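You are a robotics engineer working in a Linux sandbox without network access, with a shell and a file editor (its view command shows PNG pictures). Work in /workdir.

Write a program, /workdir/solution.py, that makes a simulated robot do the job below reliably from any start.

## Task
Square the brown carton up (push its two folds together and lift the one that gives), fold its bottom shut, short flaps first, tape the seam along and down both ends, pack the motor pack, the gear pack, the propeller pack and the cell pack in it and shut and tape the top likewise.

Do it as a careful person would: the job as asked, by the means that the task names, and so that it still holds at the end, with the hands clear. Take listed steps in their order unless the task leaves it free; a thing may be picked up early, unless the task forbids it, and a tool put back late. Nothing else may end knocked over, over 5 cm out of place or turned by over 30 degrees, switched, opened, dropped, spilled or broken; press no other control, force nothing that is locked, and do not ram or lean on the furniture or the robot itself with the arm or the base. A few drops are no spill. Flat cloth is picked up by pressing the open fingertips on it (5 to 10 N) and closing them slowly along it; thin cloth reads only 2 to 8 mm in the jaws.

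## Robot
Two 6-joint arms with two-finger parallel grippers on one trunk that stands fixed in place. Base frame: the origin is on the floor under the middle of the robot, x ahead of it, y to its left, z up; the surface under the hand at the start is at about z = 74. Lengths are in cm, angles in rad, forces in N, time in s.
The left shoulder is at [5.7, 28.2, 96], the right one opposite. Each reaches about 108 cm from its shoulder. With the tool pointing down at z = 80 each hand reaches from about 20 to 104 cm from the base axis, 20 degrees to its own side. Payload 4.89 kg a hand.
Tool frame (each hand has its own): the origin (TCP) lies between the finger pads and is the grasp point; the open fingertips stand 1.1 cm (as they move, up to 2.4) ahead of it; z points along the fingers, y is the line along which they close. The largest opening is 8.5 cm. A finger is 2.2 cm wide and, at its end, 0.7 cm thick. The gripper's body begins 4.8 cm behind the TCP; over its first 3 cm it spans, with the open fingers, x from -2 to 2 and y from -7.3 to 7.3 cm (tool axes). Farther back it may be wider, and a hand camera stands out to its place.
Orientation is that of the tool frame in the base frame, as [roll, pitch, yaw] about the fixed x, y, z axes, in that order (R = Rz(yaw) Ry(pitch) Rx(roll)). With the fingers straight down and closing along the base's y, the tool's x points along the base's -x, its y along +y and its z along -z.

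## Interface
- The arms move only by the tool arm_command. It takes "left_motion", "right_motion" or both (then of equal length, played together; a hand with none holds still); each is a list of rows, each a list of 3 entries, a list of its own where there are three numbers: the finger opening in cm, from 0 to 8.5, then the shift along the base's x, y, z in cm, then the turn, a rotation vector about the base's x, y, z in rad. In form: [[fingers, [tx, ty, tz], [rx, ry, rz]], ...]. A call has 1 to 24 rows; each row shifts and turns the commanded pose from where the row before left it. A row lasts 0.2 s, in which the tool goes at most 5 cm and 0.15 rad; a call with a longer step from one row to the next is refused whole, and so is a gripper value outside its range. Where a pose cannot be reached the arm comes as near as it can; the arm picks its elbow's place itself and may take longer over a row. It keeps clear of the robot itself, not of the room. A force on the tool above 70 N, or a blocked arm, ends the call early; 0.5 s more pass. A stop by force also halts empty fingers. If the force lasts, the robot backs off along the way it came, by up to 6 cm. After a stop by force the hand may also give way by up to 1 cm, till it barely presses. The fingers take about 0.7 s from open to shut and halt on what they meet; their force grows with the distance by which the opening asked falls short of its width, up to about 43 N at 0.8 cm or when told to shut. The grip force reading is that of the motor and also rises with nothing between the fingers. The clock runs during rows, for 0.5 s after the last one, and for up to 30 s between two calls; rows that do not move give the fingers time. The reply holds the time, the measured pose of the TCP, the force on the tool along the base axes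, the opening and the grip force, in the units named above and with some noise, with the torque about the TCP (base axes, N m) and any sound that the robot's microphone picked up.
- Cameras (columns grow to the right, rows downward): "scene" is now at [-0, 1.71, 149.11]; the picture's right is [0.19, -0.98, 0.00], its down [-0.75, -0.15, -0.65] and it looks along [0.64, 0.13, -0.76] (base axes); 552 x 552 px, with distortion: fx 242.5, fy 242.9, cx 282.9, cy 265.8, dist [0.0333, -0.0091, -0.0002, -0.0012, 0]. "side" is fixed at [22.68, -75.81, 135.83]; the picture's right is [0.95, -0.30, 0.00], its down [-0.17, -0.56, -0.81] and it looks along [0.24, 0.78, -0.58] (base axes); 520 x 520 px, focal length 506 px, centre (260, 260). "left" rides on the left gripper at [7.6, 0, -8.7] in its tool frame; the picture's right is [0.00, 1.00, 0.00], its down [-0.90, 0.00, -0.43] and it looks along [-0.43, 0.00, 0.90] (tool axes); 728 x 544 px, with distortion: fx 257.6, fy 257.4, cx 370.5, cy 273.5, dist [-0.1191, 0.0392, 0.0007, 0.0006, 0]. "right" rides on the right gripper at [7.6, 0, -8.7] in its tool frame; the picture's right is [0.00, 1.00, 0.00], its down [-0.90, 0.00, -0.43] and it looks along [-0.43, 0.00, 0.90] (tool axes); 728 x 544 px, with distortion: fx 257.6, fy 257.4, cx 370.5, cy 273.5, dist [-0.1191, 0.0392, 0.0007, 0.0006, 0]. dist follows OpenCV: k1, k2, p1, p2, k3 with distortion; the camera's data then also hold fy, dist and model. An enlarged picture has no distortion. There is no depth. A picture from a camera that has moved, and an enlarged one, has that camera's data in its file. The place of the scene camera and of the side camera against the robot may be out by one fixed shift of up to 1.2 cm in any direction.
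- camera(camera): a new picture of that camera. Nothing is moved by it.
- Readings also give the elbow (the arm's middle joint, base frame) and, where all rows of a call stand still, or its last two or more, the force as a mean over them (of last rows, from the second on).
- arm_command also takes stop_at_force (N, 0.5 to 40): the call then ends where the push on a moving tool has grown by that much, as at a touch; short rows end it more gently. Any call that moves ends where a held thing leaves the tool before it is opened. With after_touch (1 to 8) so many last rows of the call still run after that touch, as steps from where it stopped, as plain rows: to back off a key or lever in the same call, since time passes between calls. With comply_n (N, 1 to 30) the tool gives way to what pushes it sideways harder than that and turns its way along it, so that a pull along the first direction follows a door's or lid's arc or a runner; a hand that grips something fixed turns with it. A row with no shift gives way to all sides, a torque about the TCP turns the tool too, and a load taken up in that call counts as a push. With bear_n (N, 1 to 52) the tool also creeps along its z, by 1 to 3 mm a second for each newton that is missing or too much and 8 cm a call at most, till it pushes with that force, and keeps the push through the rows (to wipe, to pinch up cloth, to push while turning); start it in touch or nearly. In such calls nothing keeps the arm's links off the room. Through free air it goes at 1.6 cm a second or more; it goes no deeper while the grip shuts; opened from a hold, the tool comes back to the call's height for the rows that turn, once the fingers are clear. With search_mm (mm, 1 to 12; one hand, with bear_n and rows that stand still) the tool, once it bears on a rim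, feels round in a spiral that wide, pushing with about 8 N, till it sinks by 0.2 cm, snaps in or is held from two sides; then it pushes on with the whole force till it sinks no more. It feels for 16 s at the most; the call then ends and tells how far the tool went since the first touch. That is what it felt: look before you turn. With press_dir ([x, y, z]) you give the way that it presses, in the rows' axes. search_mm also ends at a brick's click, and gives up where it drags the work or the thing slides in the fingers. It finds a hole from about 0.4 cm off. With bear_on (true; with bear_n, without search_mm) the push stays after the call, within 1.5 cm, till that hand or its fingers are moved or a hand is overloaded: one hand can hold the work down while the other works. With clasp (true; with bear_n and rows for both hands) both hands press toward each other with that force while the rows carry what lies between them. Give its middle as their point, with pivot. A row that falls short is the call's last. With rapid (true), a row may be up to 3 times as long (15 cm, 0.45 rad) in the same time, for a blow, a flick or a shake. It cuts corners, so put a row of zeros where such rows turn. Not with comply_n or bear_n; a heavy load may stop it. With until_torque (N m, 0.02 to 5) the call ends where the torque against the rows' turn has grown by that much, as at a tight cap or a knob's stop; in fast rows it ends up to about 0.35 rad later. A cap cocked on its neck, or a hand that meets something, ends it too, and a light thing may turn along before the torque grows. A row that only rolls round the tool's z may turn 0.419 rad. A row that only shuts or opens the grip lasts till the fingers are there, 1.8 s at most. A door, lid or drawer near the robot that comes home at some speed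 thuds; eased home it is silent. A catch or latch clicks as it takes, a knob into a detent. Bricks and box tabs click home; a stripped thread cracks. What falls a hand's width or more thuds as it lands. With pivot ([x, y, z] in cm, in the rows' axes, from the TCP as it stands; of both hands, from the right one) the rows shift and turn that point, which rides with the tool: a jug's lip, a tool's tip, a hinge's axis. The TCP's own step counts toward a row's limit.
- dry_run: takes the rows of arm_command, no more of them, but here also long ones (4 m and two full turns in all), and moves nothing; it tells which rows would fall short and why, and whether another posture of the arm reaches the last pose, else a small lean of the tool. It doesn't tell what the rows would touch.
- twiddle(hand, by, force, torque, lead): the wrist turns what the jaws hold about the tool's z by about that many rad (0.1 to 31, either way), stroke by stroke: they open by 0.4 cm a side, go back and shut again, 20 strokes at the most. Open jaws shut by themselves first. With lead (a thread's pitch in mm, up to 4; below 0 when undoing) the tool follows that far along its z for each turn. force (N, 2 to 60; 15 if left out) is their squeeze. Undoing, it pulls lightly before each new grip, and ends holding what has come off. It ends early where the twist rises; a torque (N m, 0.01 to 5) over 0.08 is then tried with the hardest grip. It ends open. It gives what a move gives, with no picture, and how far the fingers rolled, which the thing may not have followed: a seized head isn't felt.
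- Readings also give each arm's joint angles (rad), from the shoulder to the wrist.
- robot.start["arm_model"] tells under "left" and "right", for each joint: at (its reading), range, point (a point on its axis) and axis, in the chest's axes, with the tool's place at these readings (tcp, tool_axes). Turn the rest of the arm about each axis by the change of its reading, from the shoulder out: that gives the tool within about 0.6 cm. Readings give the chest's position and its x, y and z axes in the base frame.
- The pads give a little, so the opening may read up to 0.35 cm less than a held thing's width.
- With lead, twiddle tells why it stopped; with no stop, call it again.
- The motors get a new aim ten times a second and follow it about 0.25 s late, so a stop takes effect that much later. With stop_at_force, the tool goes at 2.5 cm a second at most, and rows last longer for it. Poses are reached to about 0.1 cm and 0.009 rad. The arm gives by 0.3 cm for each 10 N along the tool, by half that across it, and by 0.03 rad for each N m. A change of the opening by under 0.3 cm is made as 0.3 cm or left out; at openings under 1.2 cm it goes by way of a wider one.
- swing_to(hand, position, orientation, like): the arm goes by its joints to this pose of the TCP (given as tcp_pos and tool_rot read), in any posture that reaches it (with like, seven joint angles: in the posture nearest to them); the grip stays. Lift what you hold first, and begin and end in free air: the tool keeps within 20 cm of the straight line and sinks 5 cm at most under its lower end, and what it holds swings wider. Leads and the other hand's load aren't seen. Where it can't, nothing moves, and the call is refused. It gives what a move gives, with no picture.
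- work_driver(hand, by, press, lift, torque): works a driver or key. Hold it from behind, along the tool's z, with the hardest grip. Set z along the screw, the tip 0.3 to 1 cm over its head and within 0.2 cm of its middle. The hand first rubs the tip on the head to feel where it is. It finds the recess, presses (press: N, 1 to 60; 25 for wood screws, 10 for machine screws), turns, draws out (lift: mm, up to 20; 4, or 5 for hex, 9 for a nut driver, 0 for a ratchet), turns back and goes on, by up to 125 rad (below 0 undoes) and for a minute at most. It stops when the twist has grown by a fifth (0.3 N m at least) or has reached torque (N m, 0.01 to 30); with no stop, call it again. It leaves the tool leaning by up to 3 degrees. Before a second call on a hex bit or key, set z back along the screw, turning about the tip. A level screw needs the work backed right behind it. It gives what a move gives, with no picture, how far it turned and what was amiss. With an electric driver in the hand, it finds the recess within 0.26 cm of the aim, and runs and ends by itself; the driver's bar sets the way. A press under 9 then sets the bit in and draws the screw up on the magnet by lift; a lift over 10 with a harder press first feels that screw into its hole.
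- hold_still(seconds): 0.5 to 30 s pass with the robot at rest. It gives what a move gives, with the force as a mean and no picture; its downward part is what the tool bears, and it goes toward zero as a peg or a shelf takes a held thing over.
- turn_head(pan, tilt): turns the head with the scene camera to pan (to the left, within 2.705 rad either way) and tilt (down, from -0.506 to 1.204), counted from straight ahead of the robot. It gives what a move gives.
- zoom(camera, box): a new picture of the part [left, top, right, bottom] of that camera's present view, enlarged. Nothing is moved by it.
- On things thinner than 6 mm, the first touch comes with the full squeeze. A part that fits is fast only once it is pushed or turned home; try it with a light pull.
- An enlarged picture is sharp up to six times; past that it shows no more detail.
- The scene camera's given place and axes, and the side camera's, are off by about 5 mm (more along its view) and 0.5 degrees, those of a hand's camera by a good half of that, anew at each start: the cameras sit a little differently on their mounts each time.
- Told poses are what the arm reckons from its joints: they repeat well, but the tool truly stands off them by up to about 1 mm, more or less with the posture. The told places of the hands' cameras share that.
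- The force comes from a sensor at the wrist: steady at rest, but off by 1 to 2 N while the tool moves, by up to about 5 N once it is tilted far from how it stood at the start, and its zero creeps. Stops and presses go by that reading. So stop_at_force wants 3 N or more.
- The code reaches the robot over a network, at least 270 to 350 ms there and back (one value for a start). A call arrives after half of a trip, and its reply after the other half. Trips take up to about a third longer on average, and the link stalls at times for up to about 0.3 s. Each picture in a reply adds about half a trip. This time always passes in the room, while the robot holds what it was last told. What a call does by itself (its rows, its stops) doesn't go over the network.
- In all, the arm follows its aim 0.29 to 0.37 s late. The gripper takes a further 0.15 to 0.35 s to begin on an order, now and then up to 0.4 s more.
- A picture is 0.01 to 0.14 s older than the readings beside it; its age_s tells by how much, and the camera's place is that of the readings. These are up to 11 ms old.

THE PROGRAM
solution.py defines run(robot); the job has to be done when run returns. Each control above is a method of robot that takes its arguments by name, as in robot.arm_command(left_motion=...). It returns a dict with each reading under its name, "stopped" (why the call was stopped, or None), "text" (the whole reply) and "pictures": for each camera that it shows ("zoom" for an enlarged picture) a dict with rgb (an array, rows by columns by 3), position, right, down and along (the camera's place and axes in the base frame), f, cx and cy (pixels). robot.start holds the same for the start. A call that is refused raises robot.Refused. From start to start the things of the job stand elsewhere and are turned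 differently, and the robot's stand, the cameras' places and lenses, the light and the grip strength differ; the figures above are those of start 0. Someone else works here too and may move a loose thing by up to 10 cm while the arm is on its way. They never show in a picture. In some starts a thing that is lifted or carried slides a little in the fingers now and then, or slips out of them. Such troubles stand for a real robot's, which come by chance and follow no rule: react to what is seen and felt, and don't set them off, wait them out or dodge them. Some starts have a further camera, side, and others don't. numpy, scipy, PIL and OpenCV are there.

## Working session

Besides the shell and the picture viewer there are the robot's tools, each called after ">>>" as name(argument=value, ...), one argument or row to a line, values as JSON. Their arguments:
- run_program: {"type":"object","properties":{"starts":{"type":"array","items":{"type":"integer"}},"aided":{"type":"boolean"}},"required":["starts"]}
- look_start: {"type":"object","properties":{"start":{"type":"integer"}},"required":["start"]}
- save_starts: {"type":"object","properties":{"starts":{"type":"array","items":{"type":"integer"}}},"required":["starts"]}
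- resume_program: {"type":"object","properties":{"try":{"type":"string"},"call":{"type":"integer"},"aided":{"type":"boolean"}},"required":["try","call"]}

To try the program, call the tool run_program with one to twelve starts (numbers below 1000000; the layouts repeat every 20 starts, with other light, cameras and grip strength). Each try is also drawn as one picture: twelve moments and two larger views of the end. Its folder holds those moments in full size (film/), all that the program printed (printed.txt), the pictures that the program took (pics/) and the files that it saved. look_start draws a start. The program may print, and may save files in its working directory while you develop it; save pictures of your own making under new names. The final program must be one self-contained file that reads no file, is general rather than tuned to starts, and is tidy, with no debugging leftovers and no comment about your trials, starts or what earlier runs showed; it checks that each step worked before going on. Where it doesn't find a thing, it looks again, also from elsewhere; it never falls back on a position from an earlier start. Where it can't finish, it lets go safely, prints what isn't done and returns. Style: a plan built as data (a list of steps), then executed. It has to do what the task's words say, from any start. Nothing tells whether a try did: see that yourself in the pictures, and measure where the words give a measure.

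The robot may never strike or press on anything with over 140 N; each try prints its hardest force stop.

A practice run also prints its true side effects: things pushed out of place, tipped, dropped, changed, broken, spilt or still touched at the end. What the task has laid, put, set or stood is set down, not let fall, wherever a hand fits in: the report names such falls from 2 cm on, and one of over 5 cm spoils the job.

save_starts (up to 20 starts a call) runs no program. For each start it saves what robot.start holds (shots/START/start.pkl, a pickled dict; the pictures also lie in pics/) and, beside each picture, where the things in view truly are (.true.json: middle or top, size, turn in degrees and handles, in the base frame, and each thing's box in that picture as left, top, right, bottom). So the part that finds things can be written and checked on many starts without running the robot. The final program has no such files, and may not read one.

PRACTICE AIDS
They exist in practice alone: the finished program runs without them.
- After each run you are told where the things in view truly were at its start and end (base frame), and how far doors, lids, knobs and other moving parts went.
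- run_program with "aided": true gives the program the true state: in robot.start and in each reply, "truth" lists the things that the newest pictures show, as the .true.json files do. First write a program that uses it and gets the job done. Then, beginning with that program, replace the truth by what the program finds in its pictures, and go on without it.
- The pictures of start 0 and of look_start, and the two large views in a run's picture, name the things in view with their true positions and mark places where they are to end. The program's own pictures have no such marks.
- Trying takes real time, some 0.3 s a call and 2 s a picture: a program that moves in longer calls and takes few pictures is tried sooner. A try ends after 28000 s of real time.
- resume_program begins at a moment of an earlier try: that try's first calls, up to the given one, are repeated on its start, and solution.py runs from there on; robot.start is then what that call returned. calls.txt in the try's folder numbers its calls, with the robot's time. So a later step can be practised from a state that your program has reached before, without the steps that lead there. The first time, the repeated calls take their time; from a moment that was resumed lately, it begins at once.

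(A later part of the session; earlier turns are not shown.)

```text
truly, at the end (base frame, cm): brown carton middle [50.4, -13.5, 74.2], turned -82.0 degrees; motor pack middle [58.8, 16.2, 75.9], turned -164.0 degrees; brown carton inside top [46.5, -14.1, 81.8], turned -82.0 degrees; gear pack middle [56.2, 24.9, 75.7], turned -165.0 degrees; propeller pack middle [47.3, 12.9, 75.6], turned -164.0 degrees; cell pack middle [44.8, 21.6, 76.0], turned -164.0 degrees; blue tape gun middle [54.4, -52.8, 76.9], turned 15.0 degrees; packing tray middle [51.8, 18.9, 74.7], turned 106.0 degrees; brown carton right bottom flap middle [45.2, -32.5, 74.4], turned to -0.0 degrees (shut 90.0, open 0.0); brown carton right wall middle [53.1, -31.4, 74.4], turned to 2.0 degrees (shut 90.0, open 0.0); brown carton back bottom flap middle [44.4, -29.6, 75.1], turned to 0.0 degrees (shut 90.0, open 0.0); brown carton back wall middle [52.6, -28.4, 75.1], turned to 178.0 degrees (shut 90.0, open 0.0); brown carton right top flap middle [61.0, -30.2, 74.4], turned to -0.0 degrees (shut 90.0, open 0.0); brown carton back top flap middle [60.9, -27.1, 75.1], turned to 0.0 degrees (shut 90.0, open 0.0); brown carton left top flap middle [57.9, -9.4, 74.8], turned to 0.0 degrees (shut 90.0, open 0.0); brown carton left wall middle [50.0, -10.5, 74.8], turned to 2.0 degrees (shut 90.0, open 0.0)
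truly, parts that move: brown carton back top flap turns from 90 (shut) to 0 (open) degrees: 0 at the start, 0 to 0 on the way, 0 at the end; brown carton right top flap turns from 90 (shut) to 0 (open) degrees: -0 at the start, -0 to -0 on the way, -0 at the end; brown carton back wall turns from 90 (shut) to 0 (open) degrees: 178 at the start, 178 to 178 on the way, 178 at the end; brown carton right wall turns from 90 (shut) to 0 (open) degrees: 2 at the start, 2 to 2 on the way, 2 at the end; brown carton front top flap turns from 90 (shut) to 0 (open) degrees: 0 at the start, 0 to 0 on the way, 0 at the end; brown carton left top flap turns from 90 (shut) to 0 (open) degrees: 0 at the start, 0 to 0 on the way, 0 at the end; brown carton back bottom flap turns from 90 (shut) to 0 (open) degrees: 0 at the start, 0 to 0 on the way, 0 at the end; brown carton left wall turns from 90 (shut) to 0 (open) degrees: 2 at the start, 2 to 2 on the way, 2 at the end
  calibrate [-0.16  0.    0.32] 0.71
  calibrate [-0.24 -0.16  0.28] 0.69
  8 see_pack gear pack [56.3 24.8 15.6] fit 0.49 err [0.0 0.1 0.4]
  10 see_gun  [45.6 -56.9 14.9] fit 0.30 err [-0.0 0.0 0.1]
  12 see_gun  [45.7 -56.9 14.7] fit 0.33 err [-0.1 -0.0 0.3]
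  13 see_pack gear pack [56.3 24.9 15.6] fit 0.47 err [0.0 -0.0 0.4]
cycle 0 36s widths 5.11 2.18 grip 14.8 39.1
   lift +2s pack [-0.1 0.0 -0.1] 0 w5.11 gun [0.0 -0.1 0.1] 0 w2.18
   hold +18s pack [-0.1 -0.0 -0.1] 0 w5.11 gun [0.0 -0.1 0.0] 0 w2.18
   move +27s pack [-0.0 0.0 -0.1] 0 w5.11 gun [-0.0 -0.0 -0.1] 0 w2.18
  31 see_gun  [45.5 -56.9 14.9] fit 0.31 err [0.1 0.1 0.1]
  33 see_gun  [45.7 -56.8 15.0] fit 0.33 err [-0.1 0.0 0.0]
  34 see_pack gear pack [56.2 24.9 15.6] fit 0.46 err [0.1 -0.0 0.4]
cycle 1 85s widths 5.11 2.18 grip 15.5 39.3
   lift +2s pack [-0.1 0.0 -0.1] 0 w5.11 gun [0.0 -0.0 0.1] 0 w2.18
   hold +19s pack [-0.1 0.0 -0.0] 0 w5.11 gun [0.0 -0.0 -0.0] 0 w2.18
   move +27s pack [-0.1 0.0 -0.1] 0 w5.11 gun [0.0 0.0 -0.2] 3 w2.18
  52 see_gun  [45.6 -56.9 14.8] fit 0.32 err [0.1 -0.0 0.2]
  54 see_gun  [45.8 -56.8 15.0] fit 0.32 err [-0.1 -0.0 0.0]
  55 see_pack gear pack [56.2 24.9 14.9] fit 0.48 err [0.1 -0.0 1.1]
cycle 2 134s widths 5.11 2.18 grip 15.5 38.5
   lift +2s pack [-0.0 0.0 -0.1] 0 w5.11 gun [-0.0 -0.0 -0.1] 0 w2.18
   hold +19s pack [-0.0 0.0 -0.0] 0 w5.11 gun [-0.1 0.0 -0.0] 0 w2.18
   move +27s pack [-0.0 0.0 -0.0] 0 w5.11 gun [-0.1 0.0 -0.1] 0 w2.18

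start 4: the program ran to its end; ended at 153 s after 65 calls; force stops 0; side effects: none; picture: runs/045_start4/film.png
truly, at the start (base frame, cm): brown carton middle [54.7, -7.9, 74.2], turned -115.0 degrees; motor pack middle [61.5, 35.1, 75.9], turned -42.0 degrees; brown carton inside top [51.1, -6.2, 81.8], turned -115.0 degrees; gear pack middle [55.4, 28.5, 75.7], turned -42.0 degrees; propeller pack middle [70.4, 27.1, 75.6], turned -42.0 degrees; cell pack middle [64.4, 20.4, 76.0], turned -42.0 degrees; brown carton left top flap middle [63.2, -8.5, 74.8], turned to 0.0 degrees (shut 90.0, open 0.0); brown carton front top flap middle [62.3, -11.4, 74.2], turned to 0.0 degrees (shut 90.0, open 0.0); carton leaflet middle [84.1, -12.7, 87.3], turned -94.0 degrees; brown carton left wall middle [56.0, -5.2, 74.8], turned to 2.0 degrees (shut 90.0, open 0.0); brown carton back top flap middle [56.0, -25.0, 75.1], turned to 0.0 degrees (shut 90.0, open 0.0); brown carton back wall middle [48.4, -21.5, 75.1], turned to 178.0 degrees (shut 90.0, open 0.0); brown carton right top flap middle [54.3, -27.6, 74.4], turned to -0.0 degrees (shut 90.0, open 0.0); packing tray middle [62.9, 27.8, 74.7], turned -132.0 degrees; brown carton left bottom flap middle [48.7, -1.8, 74.8], turned to 0.0 degrees (shut 90.0, open 0.0); brown carton right wall middle [47.1, -24.3, 74.4], turned to 2.0 degrees (shut 90.0, open 0.0)
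truly, at the end (base frame, cm): motor pack middle [61.5, 35.1, 75.9], turned -42.0 degrees; brown carton inside top [51.1, -6.2, 81.8], turned -115.0 degrees; gear pack middle [55.6, 28.6, 75.7], turned -43.0 degrees; propeller pack middle [70.4, 27.1, 75.6], turned -42.0 degrees; cell pack middle [64.4, 20.4, 76.0], turned -42.0 degrees; blue tape gun middle [66.1, -46.2, 76.9], turned -2.0 degrees; packing tray middle [62.9, 27.8, 74.7], turned -132.0 degrees; brown carton right top flap middle [54.3, -27.6, 74.4], turned to -0.0 degrees (shut 90.0, open 0.0); brown carton back top flap middle [56.0, -25.0, 75.1], turned to 0.0 degrees (shut 90.0, open 0.0); brown carton right wall middle [47.1, -24.3, 74.4], turned to 2.0 degrees (shut 90.0, open 0.0); brown carton back wall middle [48.4, -21.5, 75.1], turned to 178.0 degrees (shut 90.0, open 0.0); brown carton left bottom flap middle [48.7, -1.8, 74.8], turned to 0.0 degrees (shut 90.0, open 0.0); brown carton left wall middle [56.0, -5.2, 74.8], turned to 2.0 degrees (shut 90.0, open 0.0); brown carton right bottom flap middle [39.8, -20.9, 74.4], turned to -0.0 degrees (shut 90.0, open 0.0); brown carton front bottom flap middle [47.1, -4.4, 74.2], turned to 0.0 degrees (shut 90.0, open 0.0); brown carton back bottom flap middle [40.8, -18.0, 75.1], turned to 0.0 degrees (shut 90.0, open 0.0)
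truly, parts that move: brown carton left top flap turns from 90 (shut) to 0 (open) degrees: 0 at the start, 0 to 0 on the way, 0 at the end; brown carton front top flap turns from 90 (shut) to 0 (open) degrees: 0 at the start, 0 to 0 on the way, 0 at the end; brown carton left wall turns from 90 (shut) to 0 (open) degrees: 2 at the start, 2 to 2 on the way, 2 at the end; brown carton back top flap turns from 90 (shut) to 0 (open) degrees: 0 at the start, 0 to 0 on the way, 0 at the end; brown carton back wall turns from 90 (shut) to 0 (open) degrees: 178 at the start, 178 to 178 on the way, 178 at the end; brown carton right top flap turns from 90 (shut) to 0 (open) degrees: -0 at the start, -0 to -0 on the way, -0 at the end; brown carton left bottom flap turns from 90 (shut) to 0 (open) degrees: 0 at the start, 0 to 0 on the way, 0 at the end; brown carton right wall turns from 90 (shut) to 0 (open) degrees: 2 at the start, 2 to 2 on the way, 2 at the end
  calibrate [-0.04 -0.04 -0.12] 0.79
  calibrate [ 0.12  0.08 -0.08] 0.69
  8 see_pack gear pack [55.3 28.5 -42.6] fit 0.51 err [0.0 0.1 0.6]
  10 see_gun  [56.3 -47.8 -1.0] fit 0.48 err [0.3 -0.0 0.0]
  11 see_pack gear pack [55.4 28.6 -42.6] fit 0.41 err [0.1 -0.1 0.6]
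cycle 0 34s widths 5.11 2.2 grip 9.5 36.1
   lift +2s pack [-0.3 -0.0 -0.1] 0 w5.11 gun [0.3 0.1 0.1] 0 w2.2
   hold +18s pack [-0.3 -0.0 -0.0] 0 w5.11 gun [0.4 0.1 0.1] 0 w2.2
   move +27s pack [-0.2 -0.0 -0.0] 0 w5.11 gun [0.4 0.1 -0.1] 1 w2.2
  29 see_gun  [56.2 -47.8 -1.2] fit 0.48 err [0.4 -0.0 0.2]
  30 see_pack gear pack [55.5 28.6 -43.4] fit 0.42 err [0.1 -0.1 0.4]
cycle 1 77s widths 5.11 2.2 grip 10.0 36.4
   lift +2s pack [-0.2 0.0 -0.0] 0 w5.11 gun [0.4 0.0 -0.0] 1 w2.2
   hold +18s pack [-0.2 0.0 0.0] 0 w5.11 gun [0.4 0.1 -0.0] 1 w2.2
   move +27s pack [-0.1 0.0 0.0] 0 w5.11 gun [0.4 0.0 -0.1] 1 w2.2
  48 see_gun  [56.2 -47.6 -1.5] fit 0.48 err [0.2 0.1 -0.5]
  49 see_pack gear pack [55.5 28.6 -43.4] fit 0.42 err [0.1 -0.1 0.4]
cycle 2 119s widths 5.17 2.2 grip 10.9 36.2
   lift +2s pack [-0.1 0.0 -0.1] 0 w5.17 gun [0.3 0.0 0.0] 0 w2.2
   hold +19s pack [-0.1 0.0 -0.1] 0 w5.17 gun [0.3 0.0 0.0] 0 w2.2
   move +27s pack [-0.1 -0.0 -0.0] 0 w5.17 gun [0.3 0.1 -0.1] 1 w2.2

start 5: the program ran to its end; ended at 104 s after 43 calls; force stops 1, the hardest at 70 N; side effects: kit gears is still touched; picture: runs/045_start5/film.png
truly, at the start (base frame, cm): brown carton middle [46.5, -19.2, 74.2], turned -87.0 degrees; motor pack middle [47.3, 16.5, 75.9], turned -15.0 degrees; brown carton inside top [42.5, -19.3, 81.8], turned -87.0 degrees; gear pack middle [45.0, 7.8, 75.7], turned -15.0 degrees; propeller pack middle [58.9, 13.4, 75.6], turned -15.0 degrees; cell pack middle [56.7, 4.7, 76.0], turned -15.0 degrees; packing tray middle [52.0, 10.6, 74.7], turned -105.0 degrees; brown carton back top flap middle [55.5, -33.8, 75.1], turned to 0.0 degrees (shut 90.0, open 0.0); carton leaflet middle [82.3, -18.4, 87.3], turned -82.0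 degrees; brown carton right top flap middle [55.3, -36.8, 74.4], turned to -0.0 degrees (shut 90.0, open 0.0); brown carton back wall middle [47.2, -34.1, 75.1], turned to 178.0 degrees (shut 90.0, open 0.0); brown carton right wall middle [47.3, -37.2, 74.4], turned to 2.0 degrees (shut 90.0, open 0.0); brown carton front top flap middle [54.9, -18.8, 74.2], turned to 0.0 degrees (shut 90.0, open 0.0); brown carton left top flap middle [54.3, -15.8, 74.8], turned to 0.0 degrees (shut 90.0, open 0.0); blue tape gun middle [52.9, -63.1, 76.9], turned -25.0 degrees; brown carton back bottom flap middle [38.8, -34.5, 75.1], turned to 0.0 degrees (shut 90.0, open 0.0)
truly, at the end (base frame, cm): brown carton middle [46.5, -19.2, 74.2], turned -87.0 degrees; motor pack middle [47.3, 16.5, 75.9], turned -15.0 degrees; brown carton inside top [42.5, -19.3, 81.8], turned -87.0 degrees; gear pack middle [45.0, 7.6, 78.9], turned -15.0 degrees; propeller pack middle [58.9, 13.4, 75.6], turned -15.0 degrees; cell pack middle [56.7, 4.7, 76.0], turned -15.0 degrees; blue tape gun middle [48.1, -67.8, 76.9], turned -16.0 degrees; packing tray middle [52.0, 10.6, 74.7], turned -105.0 degrees; brown carton left wall middle [46.4, -16.2, 74.8], turned to 2.0 degrees (shut 90.0, open 0.0); brown carton left bottom flap middle [38.4, -16.5, 74.8], turned to 0.0 degrees (shut 90.0, open 0.0); brown carton left top flap middle [54.3, -15.8, 74.8], turned to 0.0 degrees (shut 90.0, open 0.0); brown carton right wall middle [47.3, -37.2, 74.4], turned to 2.0 degrees (shut 90.0, open 0.0); brown carton right bottom flap middle [39.3, -37.5, 74.4], turned to -0.0 degrees (shut 90.0, open 0.0); brown carton right top flap middle [55.3, -36.8, 74.4], turned to -0.0 degrees (shut 90.0, open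 0.0); brown carton front bottom flap middle [38.1, -19.5, 74.2], turned to 0.0 degrees (shut 90.0, open 0.0); brown carton front top flap middle [54.9, -18.8, 74.2], turned to 0.0 degrees (shut 90.0, open 0.0)
truly, parts that move: brown carton back top flap turns from 90 (shut) to 0 (open) degrees: 0 at the start, 0 to 0 on the way, 0 at the end; brown carton right top flap turns from 90 (shut) to 0 (open) degrees: -0 at the start, -0 to -0 on the way, -0 at the end; brown carton back wall turns from 90 (shut) to 0 (open) degrees: 178 at the start, 178 to 178 on the way, 178 at the end; brown carton right wall turns from 90 (shut) to 0 (open) degrees: 2 at the start, 2 to 2 on the way, 2 at the end; brown carton front top flap turns from 90 (shut) to 0 (open) degrees: 0 at the start, 0 to 0 on the way, 0 at the end; brown carton left top flap turns from 90 (shut) to 0 (open) degrees: 0 at the start, 0 to 0 on the way, 0 at the end; brown carton back bottom flap turns from 90 (shut) to 0 (open) degrees: 0 at the start, 0 to 0 on the way, 0 at the end; brown carton left wall turns from 90 (shut) to 0 (open) degrees: 2 at the start, 2 to 2 on the way, 2 at the end
  calibrate [ 0.28 -0.04  0.16] 0.67
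  calibrate [-0.08 -0.12 -0.04] 0.62
  8 see_pack gear pack [45.1 7.6 -14.8] fit 0.55 err [-0.2 0.2 -0.2]
  10 see_gun  [43.3 -60.6 -24.9] fit 0.54 err [0.3 0.1 -0.1]
  11 see_pack gear pack [45.0 7.7 -14.8] fit 0.45 err [0.0 0.1 -0.2]
cycle 0 31s widths 5.12 2.21 grip 14.7 40.1
   lift +2s pack [-0.1 -0.0 -0.0] 0 w5.12 gun [0.2 -0.0 -0.0] 0 w2.21
   hold +19s pack [-0.1 0.1 -0.0] 0 w5.12 gun [0.3 -0.0 -0.1] 0 w2.21
   move +27s pack [-0.1 -0.0 -0.5] 1 w5.12 gun [0.3 -0.0 -0.2] 1 w2.21
  25 62s run:gear pack r4 L[0.0 0.1 0.4]w5.12 R[-1.0 -0.3 -4.8]w2.21 STOP row 4 (left hand): the force on the tool changed 
  29 see_gun  [43.2 -60.9 -24.1] fit 0.54 err [0.1 0.2 -0.9]
  30 see_pack gear pack [45.0 7.6 -15.5] fit 0.44 err [0.0 0.0 0.5]
cycle 1 74s widths 5.12 2.21 grip 15.4 40.8
   lift +2s pack [-0.0 0.0 0.0] 0 w5.12 gun [0.3 0.0 -3.3] 20 w2.21
   hold +18s pack [-0.0 0.0 0.0] 0 w5.12 gun [0.3 0.0 -3.3] 20 w2.21
  39 96s run:gear pack r24 L[-0.2 0.4 -1.1]w5.12 R[-0.7 0.4 -0.6]w0.00 STOP row 11 (right hand): the held thing left the tool
   move +27s pack [0.0 -0.0 0.0] 0 w5.12 gun [-2.5 -4.3 -8.0] 0 w0.0
  43 103s run:gear pack r3 L[-0.2 0.3 -0.8]w5.12 R[-0.8 0.6 0.1]w0.00 STOP row 3 (right hand): the force on the tool passed 
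FAILED a move was stopped in row 3 (right hand): the force on the tool passed its limit at 70 N (the readings are from after the stop); the commanded pose is now the measured one

start 6: the program ran to its end; ended at 158 s after 66 calls; force stops 0; side effects: none; picture: runs/045_start6/film.png
truly, at the start (base frame, cm): brown carton middle [60.8, -29.4, 74.2], turned -101.0 degrees; motor pack middle [65.4, 11.3, 75.9], turned -82.0 degrees; brown carton inside top [56.9, -28.7, 81.8], turned -101.0 degrees; gear pack middle [56.5, 10.0, 75.7], turned -82.0 degrees; propeller pack middle [67.1, -0.6, 75.6], turned -82.0 degrees; cell pack middle [58.2, -1.9, 76.0], turned -82.0 degrees; brown carton back bottom flap middle [49.8, -42.6, 75.1], turned to 0.0 degrees (shut 90.0, open 0.0); brown carton back wall middle [58.0, -44.2, 75.1], turned to 178.0 degrees (shut 90.0, open 0.0); brown carton back top flap middle [66.3, -45.7, 75.1], turned to 0.0 degrees (shut 90.0, open 0.0); packing tray middle [61.8, 4.7, 74.7], turned -172.0 degrees; brown carton front bottom flap middle [52.5, -27.9, 74.2], turned to 0.0 degrees (shut 90.0, open 0.0); brown carton left bottom flap middle [53.5, -25.0, 74.8], turned to 0.0 degrees (shut 90.0, open 0.0); brown carton left wall middle [61.3, -26.5, 74.8], turned to 2.0 degrees (shut 90.0, open 0.0); brown carton front top flap middle [69.0, -31.0, 74.2], turned to 0.0 degrees (shut 90.0, open 0.0); brown carton left top flap middle [69.2, -27.9, 74.8], turned to 0.0 degrees (shut 90.0, open 0.0); blue tape gun middle [64.2, -68.9, 76.9], turned -16.0 degrees
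truly, at the end (base frame, cm): brown carton middle [60.8, -29.4, 74.2], turned -101.0 degrees; motor pack middle [65.4, 11.3, 75.9], turned -82.0 degrees; brown carton inside top [56.9, -28.7, 81.8], turned -101.0 degrees; gear pack middle [56.6, 9.9, 75.7], turned -82.0 degrees; propeller pack middle [67.1, -0.6, 75.6], turned -82.0 degrees; cell pack middle [58.2, -1.9, 76.0], turned -82.0 degrees; blue tape gun middle [64.0, -69.1, 76.9], turned -16.0 degrees; packing tray middle [61.8, 4.7, 74.7], turned -172.0 degrees; brown carton right top flap middle [65.3, -48.6, 74.4], turned to -0.0 degrees (shut 90.0, open 0.0); brown carton right wall middle [57.5, -47.2, 74.4], turned to 2.0 degrees (shut 90.0, open 0.0); brown carton back top flap middle [66.3, -45.7, 75.1], turned to 0.0 degrees (shut 90.0, open 0.0); brown carton back wall middle [58.0, -44.2, 75.1], turned to 178.0 degrees (shut 90.0, open 0.0); brown carton right bottom flap middle [49.6, -45.7, 74.4], turned to -0.0 degrees (shut 90.0, open 0.0); brown carton back bottom flap middle [49.8, -42.6, 75.1], turned to 0.0 degrees (shut 90.0, open 0.0); brown carton left bottom flap middle [53.5, -25.0, 74.8], turned to 0.0 degrees (shut 90.0, open 0.0); brown carton left wall middle [61.3, -26.5, 74.8], turned to 2.0 degrees (shut 90.0, open 0.0)
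truly, parts that move: brown carton back bottom flap turns from 90 (shut) to 0 (open) degrees: 0 at the start, 0 to 0 on the way, 0 at the end; brown carton back wall turns from 90 (shut) to 0 (open) degrees: 178 at the start, 178 to 178 on the way, 178 at the end; brown carton back top flap turns from 90 (shut) to 0 (open) degrees: 0 at the start, 0 to 0 on the way, 0 at the end; brown carton front bottom flap turns from 90 (shut) to 0 (open) degrees: 0 at the start, 0 to 0 on the way, 0 at the end; brown carton left bottom flap turns from 90 (shut) to 0 (open) degrees: 0 at the start, 0 to 0 on the way, 0 at the end; brown carton left wall turns from 90 (shut) to 0 (open) degrees: 2 at the start, 2 to 2 on the way, 2 at the end; brown carton front top flap turns from 90 (shut) to 0 (open) degrees: 0 at the start, 0 to 0 on the way, 0 at the end; brown carton left top flap turns from 90 (shut) to 0 (open) degrees: 0 at the start, 0 to 0 on the way, 0 at the end
  calibrate [-0.36 -0.32 -0.4 ] 0.78
  calibrate [-0.24 -0.2   0.12] 0.79
  8 see_pack gear pack [56.3 9.7 -81.0] fit 0.45 err [-0.2 0.2 -1.0]
  11 see_gun  [54.2 -67.9 -15.8] fit 0.52 err [0.4 0.1 -0.2]
  12 see_pack gear pack [56.5 9.8 -81.7] fit 0.56 err [-0.2 -0.0 -0.3]
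cycle 0 34s widths 5.12 2.21 grip 15.2 39.9
   lift +2s pack [0.1 0.0 -0.0] 0 w5.12 gun [0.3 0.0 0.0] 0 w2.21
   hold +19s pack [0.1 0.0 -0.0] 0 w5.12 gun [0.3 0.1 0.1] 0 w2.21
   move +27s pack [0.1 0.0 -0.0] 0 w5.12 gun [0.4 0.0 -0.0] 0 w2.21
  30 see_gun  [54.2 -67.9 -16.0] fit 0.53 err [0.4 0.0 0.0]
  31 see_pack gear pack [56.6 9.8 -81.7] fit 0.55 err [-0.1 -0.1 -0.3]
cycle 1 78s widths 5.12 2.21 grip 16.6 39.9
   lift +2s pack [0.1 -0.0 0.0] 0 w5.12 gun [0.3 0.1 0.0] 0 w2.21
   hold +19s pack [0.1 -0.0 0.0] 0 w5.12 gun [0.3 0.1 0.1] 0 w2.21
   move +28s pack [0.1 0.1 0.0] 0 w5.12 gun [0.3 0.1 0.0] 0 w2.21
  49 see_gun  [54.2 -68.0 -16.0] fit 0.51 err [0.3 0.1 0.0]
  50 see_pack gear pack [56.6 9.8 -82.5] fit 0.56 err [-0.2 -0.0 0.5]
cycle 2 122s widths 5.12 2.21 grip 16.6 40.0
   lift +2s pack [0.1 0.0 -0.0] 0 w5.12 gun [0.3 -0.0 0.0] 0 w2.21
   hold +19s pack [0.1 0.1 -0.0] 0 w5.12 gun [0.3 -0.0 -0.1] 0 w2.21
   move +27s pack [0.1 -0.0 0.0] 0 w5.12 gun [0.3 0.0 -0.1] 0 w2.21

start 7: the program ran to its end; ended at 106 s after 43 calls; force stops 1, the hardest at 81 N; side effects: kit gun is still touched; kit gears is still touched; picture: runs/045_start7/film.png
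truly, at the start (base frame, cm): brown carton middle [40.5, -20.0, 74.2], turned -90.0 degrees; motor pack middle [50.4, 18.6, 75.9], turned -54.0 degrees; brown carton inside top [36.5, -20.0, 81.8], turned -90.0 degrees; gear pack middle [43.0, 13.3, 75.7], turned -54.0 degrees; propeller pack middle [57.4, 8.9, 75.6], turned -54.0 degrees; cell pack middle [50.0, 3.6, 76.0], turned -54.0 degrees; carton leaflet middle [70.5, -27.5, 87.3], turned -90.0 degrees; packing tray middle [50.2, 11.1, 74.7], turned -144.0 degrees; brown carton back top flap middle [48.9, -35.0, 75.1], turned to 0.0 degrees (shut 90.0, open 0.0); brown carton back wall middle [40.5, -35.0, 75.1], turned to 178.0 degrees (shut 90.0, open 0.0); blue tape gun middle [45.6, -59.5, 76.9], turned 0.0 degrees; brown carton front top flap middle [48.9, -20.0, 74.2], turned to 0.0 degrees (shut 90.0, open 0.0); brown carton left top flap middle [48.5, -17.0, 74.8], turned to 0.0 degrees (shut 90.0, open 0.0); brown carton back bottom flap middle [32.1, -35.0, 75.1], turned to 0.0 degrees (shut 90.0, open 0.0); brown carton left wall middle [40.5, -17.0, 74.8], turned to 2.0 degrees (shut 90.0, open 0.0)
truly, at the end (base frame, cm): brown carton middle [40.5, -20.0, 74.2], turned -90.0 degrees; motor pack middle [50.4, 18.6, 75.9], turned -54.0 degrees; brown carton inside top [36.5, -20.0, 81.8], turned -90.0 degrees; gear pack middle [42.9, 13.3, 78.2], turned -55.0 degrees; propeller pack middle [57.4, 8.9, 75.6], turned -54.0 degrees; cell pack middle [50.0, 3.6, 76.0], turned -54.0 degrees; blue tape gun middle [40.1, -65.8, 76.7], turned 39.0 degrees; packing tray middle [50.2, 11.1, 74.7], turned -144.0 degrees; brown carton right wall middle [40.5, -38.0, 74.4], turned to 2.0 degrees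 (shut 90.0, open 0.0); brown carton right bottom flap middle [32.5, -38.0, 74.4], turned to -0.0 degrees (shut 90.0, open 0.0); brown carton right top flap middle [48.5, -38.0, 74.4], turned to -0.0 degrees (shut 90.0, open 0.0); brown carton back wall middle [40.5, -35.0, 75.1], turned to 178.0 degrees (shut 90.0, open 0.0); brown carton back bottom flap middle [32.1, -35.0, 75.1], turned to 0.0 degrees (shut 90.0, open 0.0); brown carton back top flap middle [48.9, -35.0, 75.1], turned to 0.0 degrees (shut 90.0, open 0.0); brown carton left wall middle [40.5, -17.0, 74.8], turned to 2.0 degrees (shut 90.0, open 0.0); brown carton left top flap middle [48.5, -17.0, 74.8], turned to 0.0 degrees (shut 90.0, open 0.0)
truly, parts that move: brown carton back top flap turns from 90 (shut) to 0 (open) degrees: 0 at the start, 0 to 0 on the way, 0 at the end; brown carton back wall turns from 90 (shut) to 0 (open) degrees: 178 at the start, 178 to 178 on the way, 178 at the end; brown carton front top flap turns from 90 (shut) to 0 (open) degrees: 0 at the start, 0 to 0 on the way, 0 at the end; brown carton left top flap turns from 90 (shut) to 0 (open) degrees: 0 at the start, 0 to 0 on the way, 0 at the end; brown carton back bottom flap turns from 90 (shut) to 0 (open) degrees: 0 at the start, 0 to 0 on the way, 0 at the end; brown carton left wall turns from 90 (shut) to 0 (open) degrees: 2 at the start, 2 to 2 on the way, 2 at the end; brown carton left bottom flap turns from 90 (shut) to 0 (open) degrees: 0 at the start, 0 to 0 on the way, 0 at the end; brown carton front bottom flap turns from 90 (shut) to 0 (open) degrees: 0 at the start, 0 to 0 on the way, 0 at the end
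  calibrate [-0.24 -0.16  0.32] 0.74
  calibrate [ 0.    0.04 -0.08] 0.71
  8 see_pack gear pack [42.9 13.4 124.8] fit 0.49 err [-0.1 -0.0 1.2]
  10 see_gun  [35.8 -61.1 -0.1] fit 0.39 err [0.3 -0.1 0.1]
  11 see_pack gear pack [42.9 13.5 124.8] fit 0.43 err [-0.2 0.1 1.2]
cycle 0 31s widths 5.11 2.2 grip 10.2 36.7
   lift +2s pack [-0.2 -0.0 0.0] 0 w5.11 gun [0.3 0.0 0.0] 0 w2.2
   hold +19s pack [-0.1 -0.0 0.1] 0 w5.11 gun [0.4 0.1 0.0] 0 w2.2
   move +27s pack [-0.2 0.0 0.0] 0 w5.11 gun [0.4 -0.0 -0.2] 1 w2.2
  29 see_gun  [35.8 -61.2 -0.3] fit 0.39 err [0.3 -0.0 0.3]
  30 see_pack gear pack [42.8 13.5 124.8] fit 0.42 err [-0.2 -0.0 0.2]
cycle 1 75s widths 5.11 2.2 grip 13.3 36.8
   lift +2s pack [-0.2 -0.1 -0.0] 0 w5.11 gun [0.3 0.0 0.1] 0 w2.2
   hold +19s pack [-0.2 -0.1 0.0] 0 w5.11 gun [0.3 0.0 -0.0] 0 w2.2
  39 100s run:gear pack r24 L[0.3 0.0 -0.4]w5.11 R[-0.4 0.4 0.5]w0.00 STOP row 21 (right hand): the held thing left the tool heard: thud
   move +28s pack [-0.2 -0.0 -0.0] 0 w5.11 gun [-5.5 -6.0 -8.2] 176 w0.0
  43 106s run:gear pack r3 L[0.4 0.3 -0.5]w5.11 R[2.1 2.2 8.0]w0.00 STOP row 3 (right hand): the force on the tool passed 
FAILED a move was stopped in row 3 (right hand): the force on the tool passed its limit at 81 N (the readings are from after the stop); the commanded pose is now the measured one

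start 8: the program ran to its end; ended at 157 s after 65 calls; force stops 0; side effects: none; picture: runs/045_start8/film.png
truly, at the start (base frame, cm): brown carton middle [49.0, -13.7, 74.2], turned -91.0 degrees; motor pack middle [55.6, 19.9, 75.9], turned -20.0 degrees; brown carton inside top [45.0, -13.6, 81.8], turned -91.0 degrees; gear pack middle [52.6, 11.4, 75.7], turned -20.0 degrees; propeller pack middle [67.0, 15.8, 75.6], turned -20.0 degrees; cell pack middle [63.9, 7.4, 76.0], turned -20.0 degrees; brown carton back top flap middle [57.2, -28.8, 75.1], turned to 0.0 degrees (shut 90.0, open 0.0); brown carton right top flap middle [56.7, -31.8, 74.4], turned to -0.0 degrees (shut 90.0, open 0.0); packing tray middle [59.8, 13.6, 74.7], turned -110.0 degrees; brown carton back wall middle [48.8, -28.7, 75.1], turned to 178.0 degrees (shut 90.0, open 0.0); brown carton front top flap middle [57.4, -13.8, 74.2], turned to 0.0 degrees (shut 90.0, open 0.0); carton leaflet middle [84.1, -23.7, 87.3], turned -96.0 degrees; brown carton left top flap middle [57.0, -10.8, 74.8], turned to 0.0 degrees (shut 90.0, open 0.0); brown carton right wall middle [48.7, -31.7, 74.4], turned to 2.0 degrees (shut 90.0, open 0.0); brown carton left wall middle [49.0, -10.7, 74.8], turned to 2.0 degrees (shut 90.0, open 0.0); brown carton back bottom flap middle [40.4, -28.6, 75.1], turned to 0.0 degrees (shut 90.0, open 0.0)
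truly, at the end (base frame, cm): brown carton middle [49.0, -13.7, 74.2], turned -91.0 degrees; motor pack middle [55.7, 19.9, 75.9], turned -20.0 degrees; brown carton inside top [45.0, -13.6, 81.8], turned -91.0 degrees; gear pack middle [52.7, 11.3, 75.7], turned -20.0 degrees; propeller pack middle [67.0, 15.8, 75.6], turned -20.0 degrees; cell pack middle [63.9, 7.4, 76.0], turned -20.0 degrees; blue tape gun middle [62.1, -58.5, 76.9], turned -19.0 degrees; packing tray middle [59.8, 13.6, 74.7], turned -110.0 degrees; brown carton left wall middle [49.0, -10.7, 74.8], turned to 2.0 degrees (shut 90.0, open 0.0); brown carton left top flap middle [57.0, -10.8, 74.8], turned to 0.0 degrees (shut 90.0, open 0.0); brown carton left bottom flap middle [41.0, -10.6, 74.8], turned to 0.0 degrees (shut 90.0, open 0.0); brown carton front top flap middle [57.4, -13.8, 74.2], turned to 0.0 degrees (shut 90.0, open 0.0); brown carton right top flap middle [56.7, -31.8, 74.4], turned to -0.0 degrees (shut 90.0, open 0.0); brown carton front bottom flap middle [40.6, -13.6, 74.2], turned to 0.0 degrees (shut 90.0, open 0.0); brown carton right wall middle [48.7, -31.7, 74.4], turned to 2.0 degrees (shut 90.0, open 0.0); brown carton back top flap middle [57.2, -28.8, 75.1], turned to 0.0 degrees (shut 90.0, open 0.0)
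truly, parts that move: brown carton back top flap turns from 90 (shut) to 0 (open) degrees: 0 at the start, 0 to 0 on the way, 0 at the end; brown carton right top flap turns from 90 (shut) to 0 (open) degrees: -0 at the start, -0 to -0 on the way, -0 at the end; brown carton back wall turns from 90 (shut) to 0 (open) degrees: 178 at the start, 178 to 178 on the way, 178 at the end; brown carton front top flap turns from 90 (shut) to 0 (open) degrees: 0 at the start, 0 to 0 on the way, 0 at the end; brown carton left top flap turns from 90 (shut) to 0 (open) degrees: 0 at the start, 0 to 0 on the way, 0 at the end; brown carton right wall turns from 90 (shut) to 0 (open) degrees: 2 at the start, 2 to 2 on the way, 2 at the end; brown carton left wall turns from 90 (shut) to 0 (open) degrees: 2 at the start, 2 to 2 on the way, 2 at the end; brown carton back bottom flap turns from 90 (shut) to 0 (open) degrees: 0 at the start, 0 to 0 on the way, 0 at the end
  calibrate [-0.12 -0.2   0.24] 0.79
  calibrate [-0.28  0.44  0.72] 0.64
  8 see_pack gear pack [52.5 11.4 -20.5] fit 0.55 err [0.1 0.0 0.5]
  10 see_gun  [52.4 -57.1 -18.4] fit 0.51 err [0.2 0.2 -0.6]
  11 see_pack gear pack [52.5 11.5 -19.8] fit 0.39 err [0.1 -0.0 -0.2]
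cycle 0 32s widths 5.11 2.2 grip 11.4 31.7
   lift +2s pack [-0.1 0.0 -0.0] 0 w5.11 gun [0.2 0.1 -0.1] 0 w2.2
   hold +19s pack [-0.1 0.0 -0.0] 0 w5.11 gun [0.2 0.1 -0.0] 0 w2.2
   move +28s pack [-0.2 -0.0 -0.0] 0 w5.11 gun [0.2 0.0 -0.1] 0 w2.2
  29 see_gun  [52.4 -57.1 -18.6] fit 0.51 err [0.2 0.1 -0.4]
  30 see_pack gear pack [52.6 11.4 -19.8] fit 0.39 err [0.1 0.1 -0.2]
cycle 1 77s widths 5.11 2.2 grip 12.9 31.4
   lift +2s pack [-0.2 0.0 -0.0] 0 w5.11 gun [0.3 0.0 -0.1] 0 w2.2
   hold +19s pack [-0.2 0.0 -0.0] 0 w5.11 gun [0.2 0.0 -0.1] 1 w2.2
   move +28s pack [-0.1 0.1 -0.1] 0 w5.11 gun [0.3 0.1 -0.1] 1 w2.2
  48 see_gun  [52.4 -57.0 -19.1] fit 0.52 err [0.2 -0.0 0.1]
  49 see_pack gear pack [52.6 11.3 -19.8] fit 0.38 err [0.2 0.0 -0.2]
cycle 2 122s widths 5.11 2.2 grip 10.9 31.8
   lift +2s pack [-0.2 0.0 -0.1] 0 w5.11 gun [0.2 0.1 -0.0] 0 w2.2
   hold +19s pack [-0.2 0.0 -0.1] 0 w5.11 gun [0.2 0.1 -0.1] 0 w2.2
   move +27s pack [-0.2 0.0 -0.1] 0 w5.11 gun [0.3 -0.0 -0.2] 1 w2.2
```

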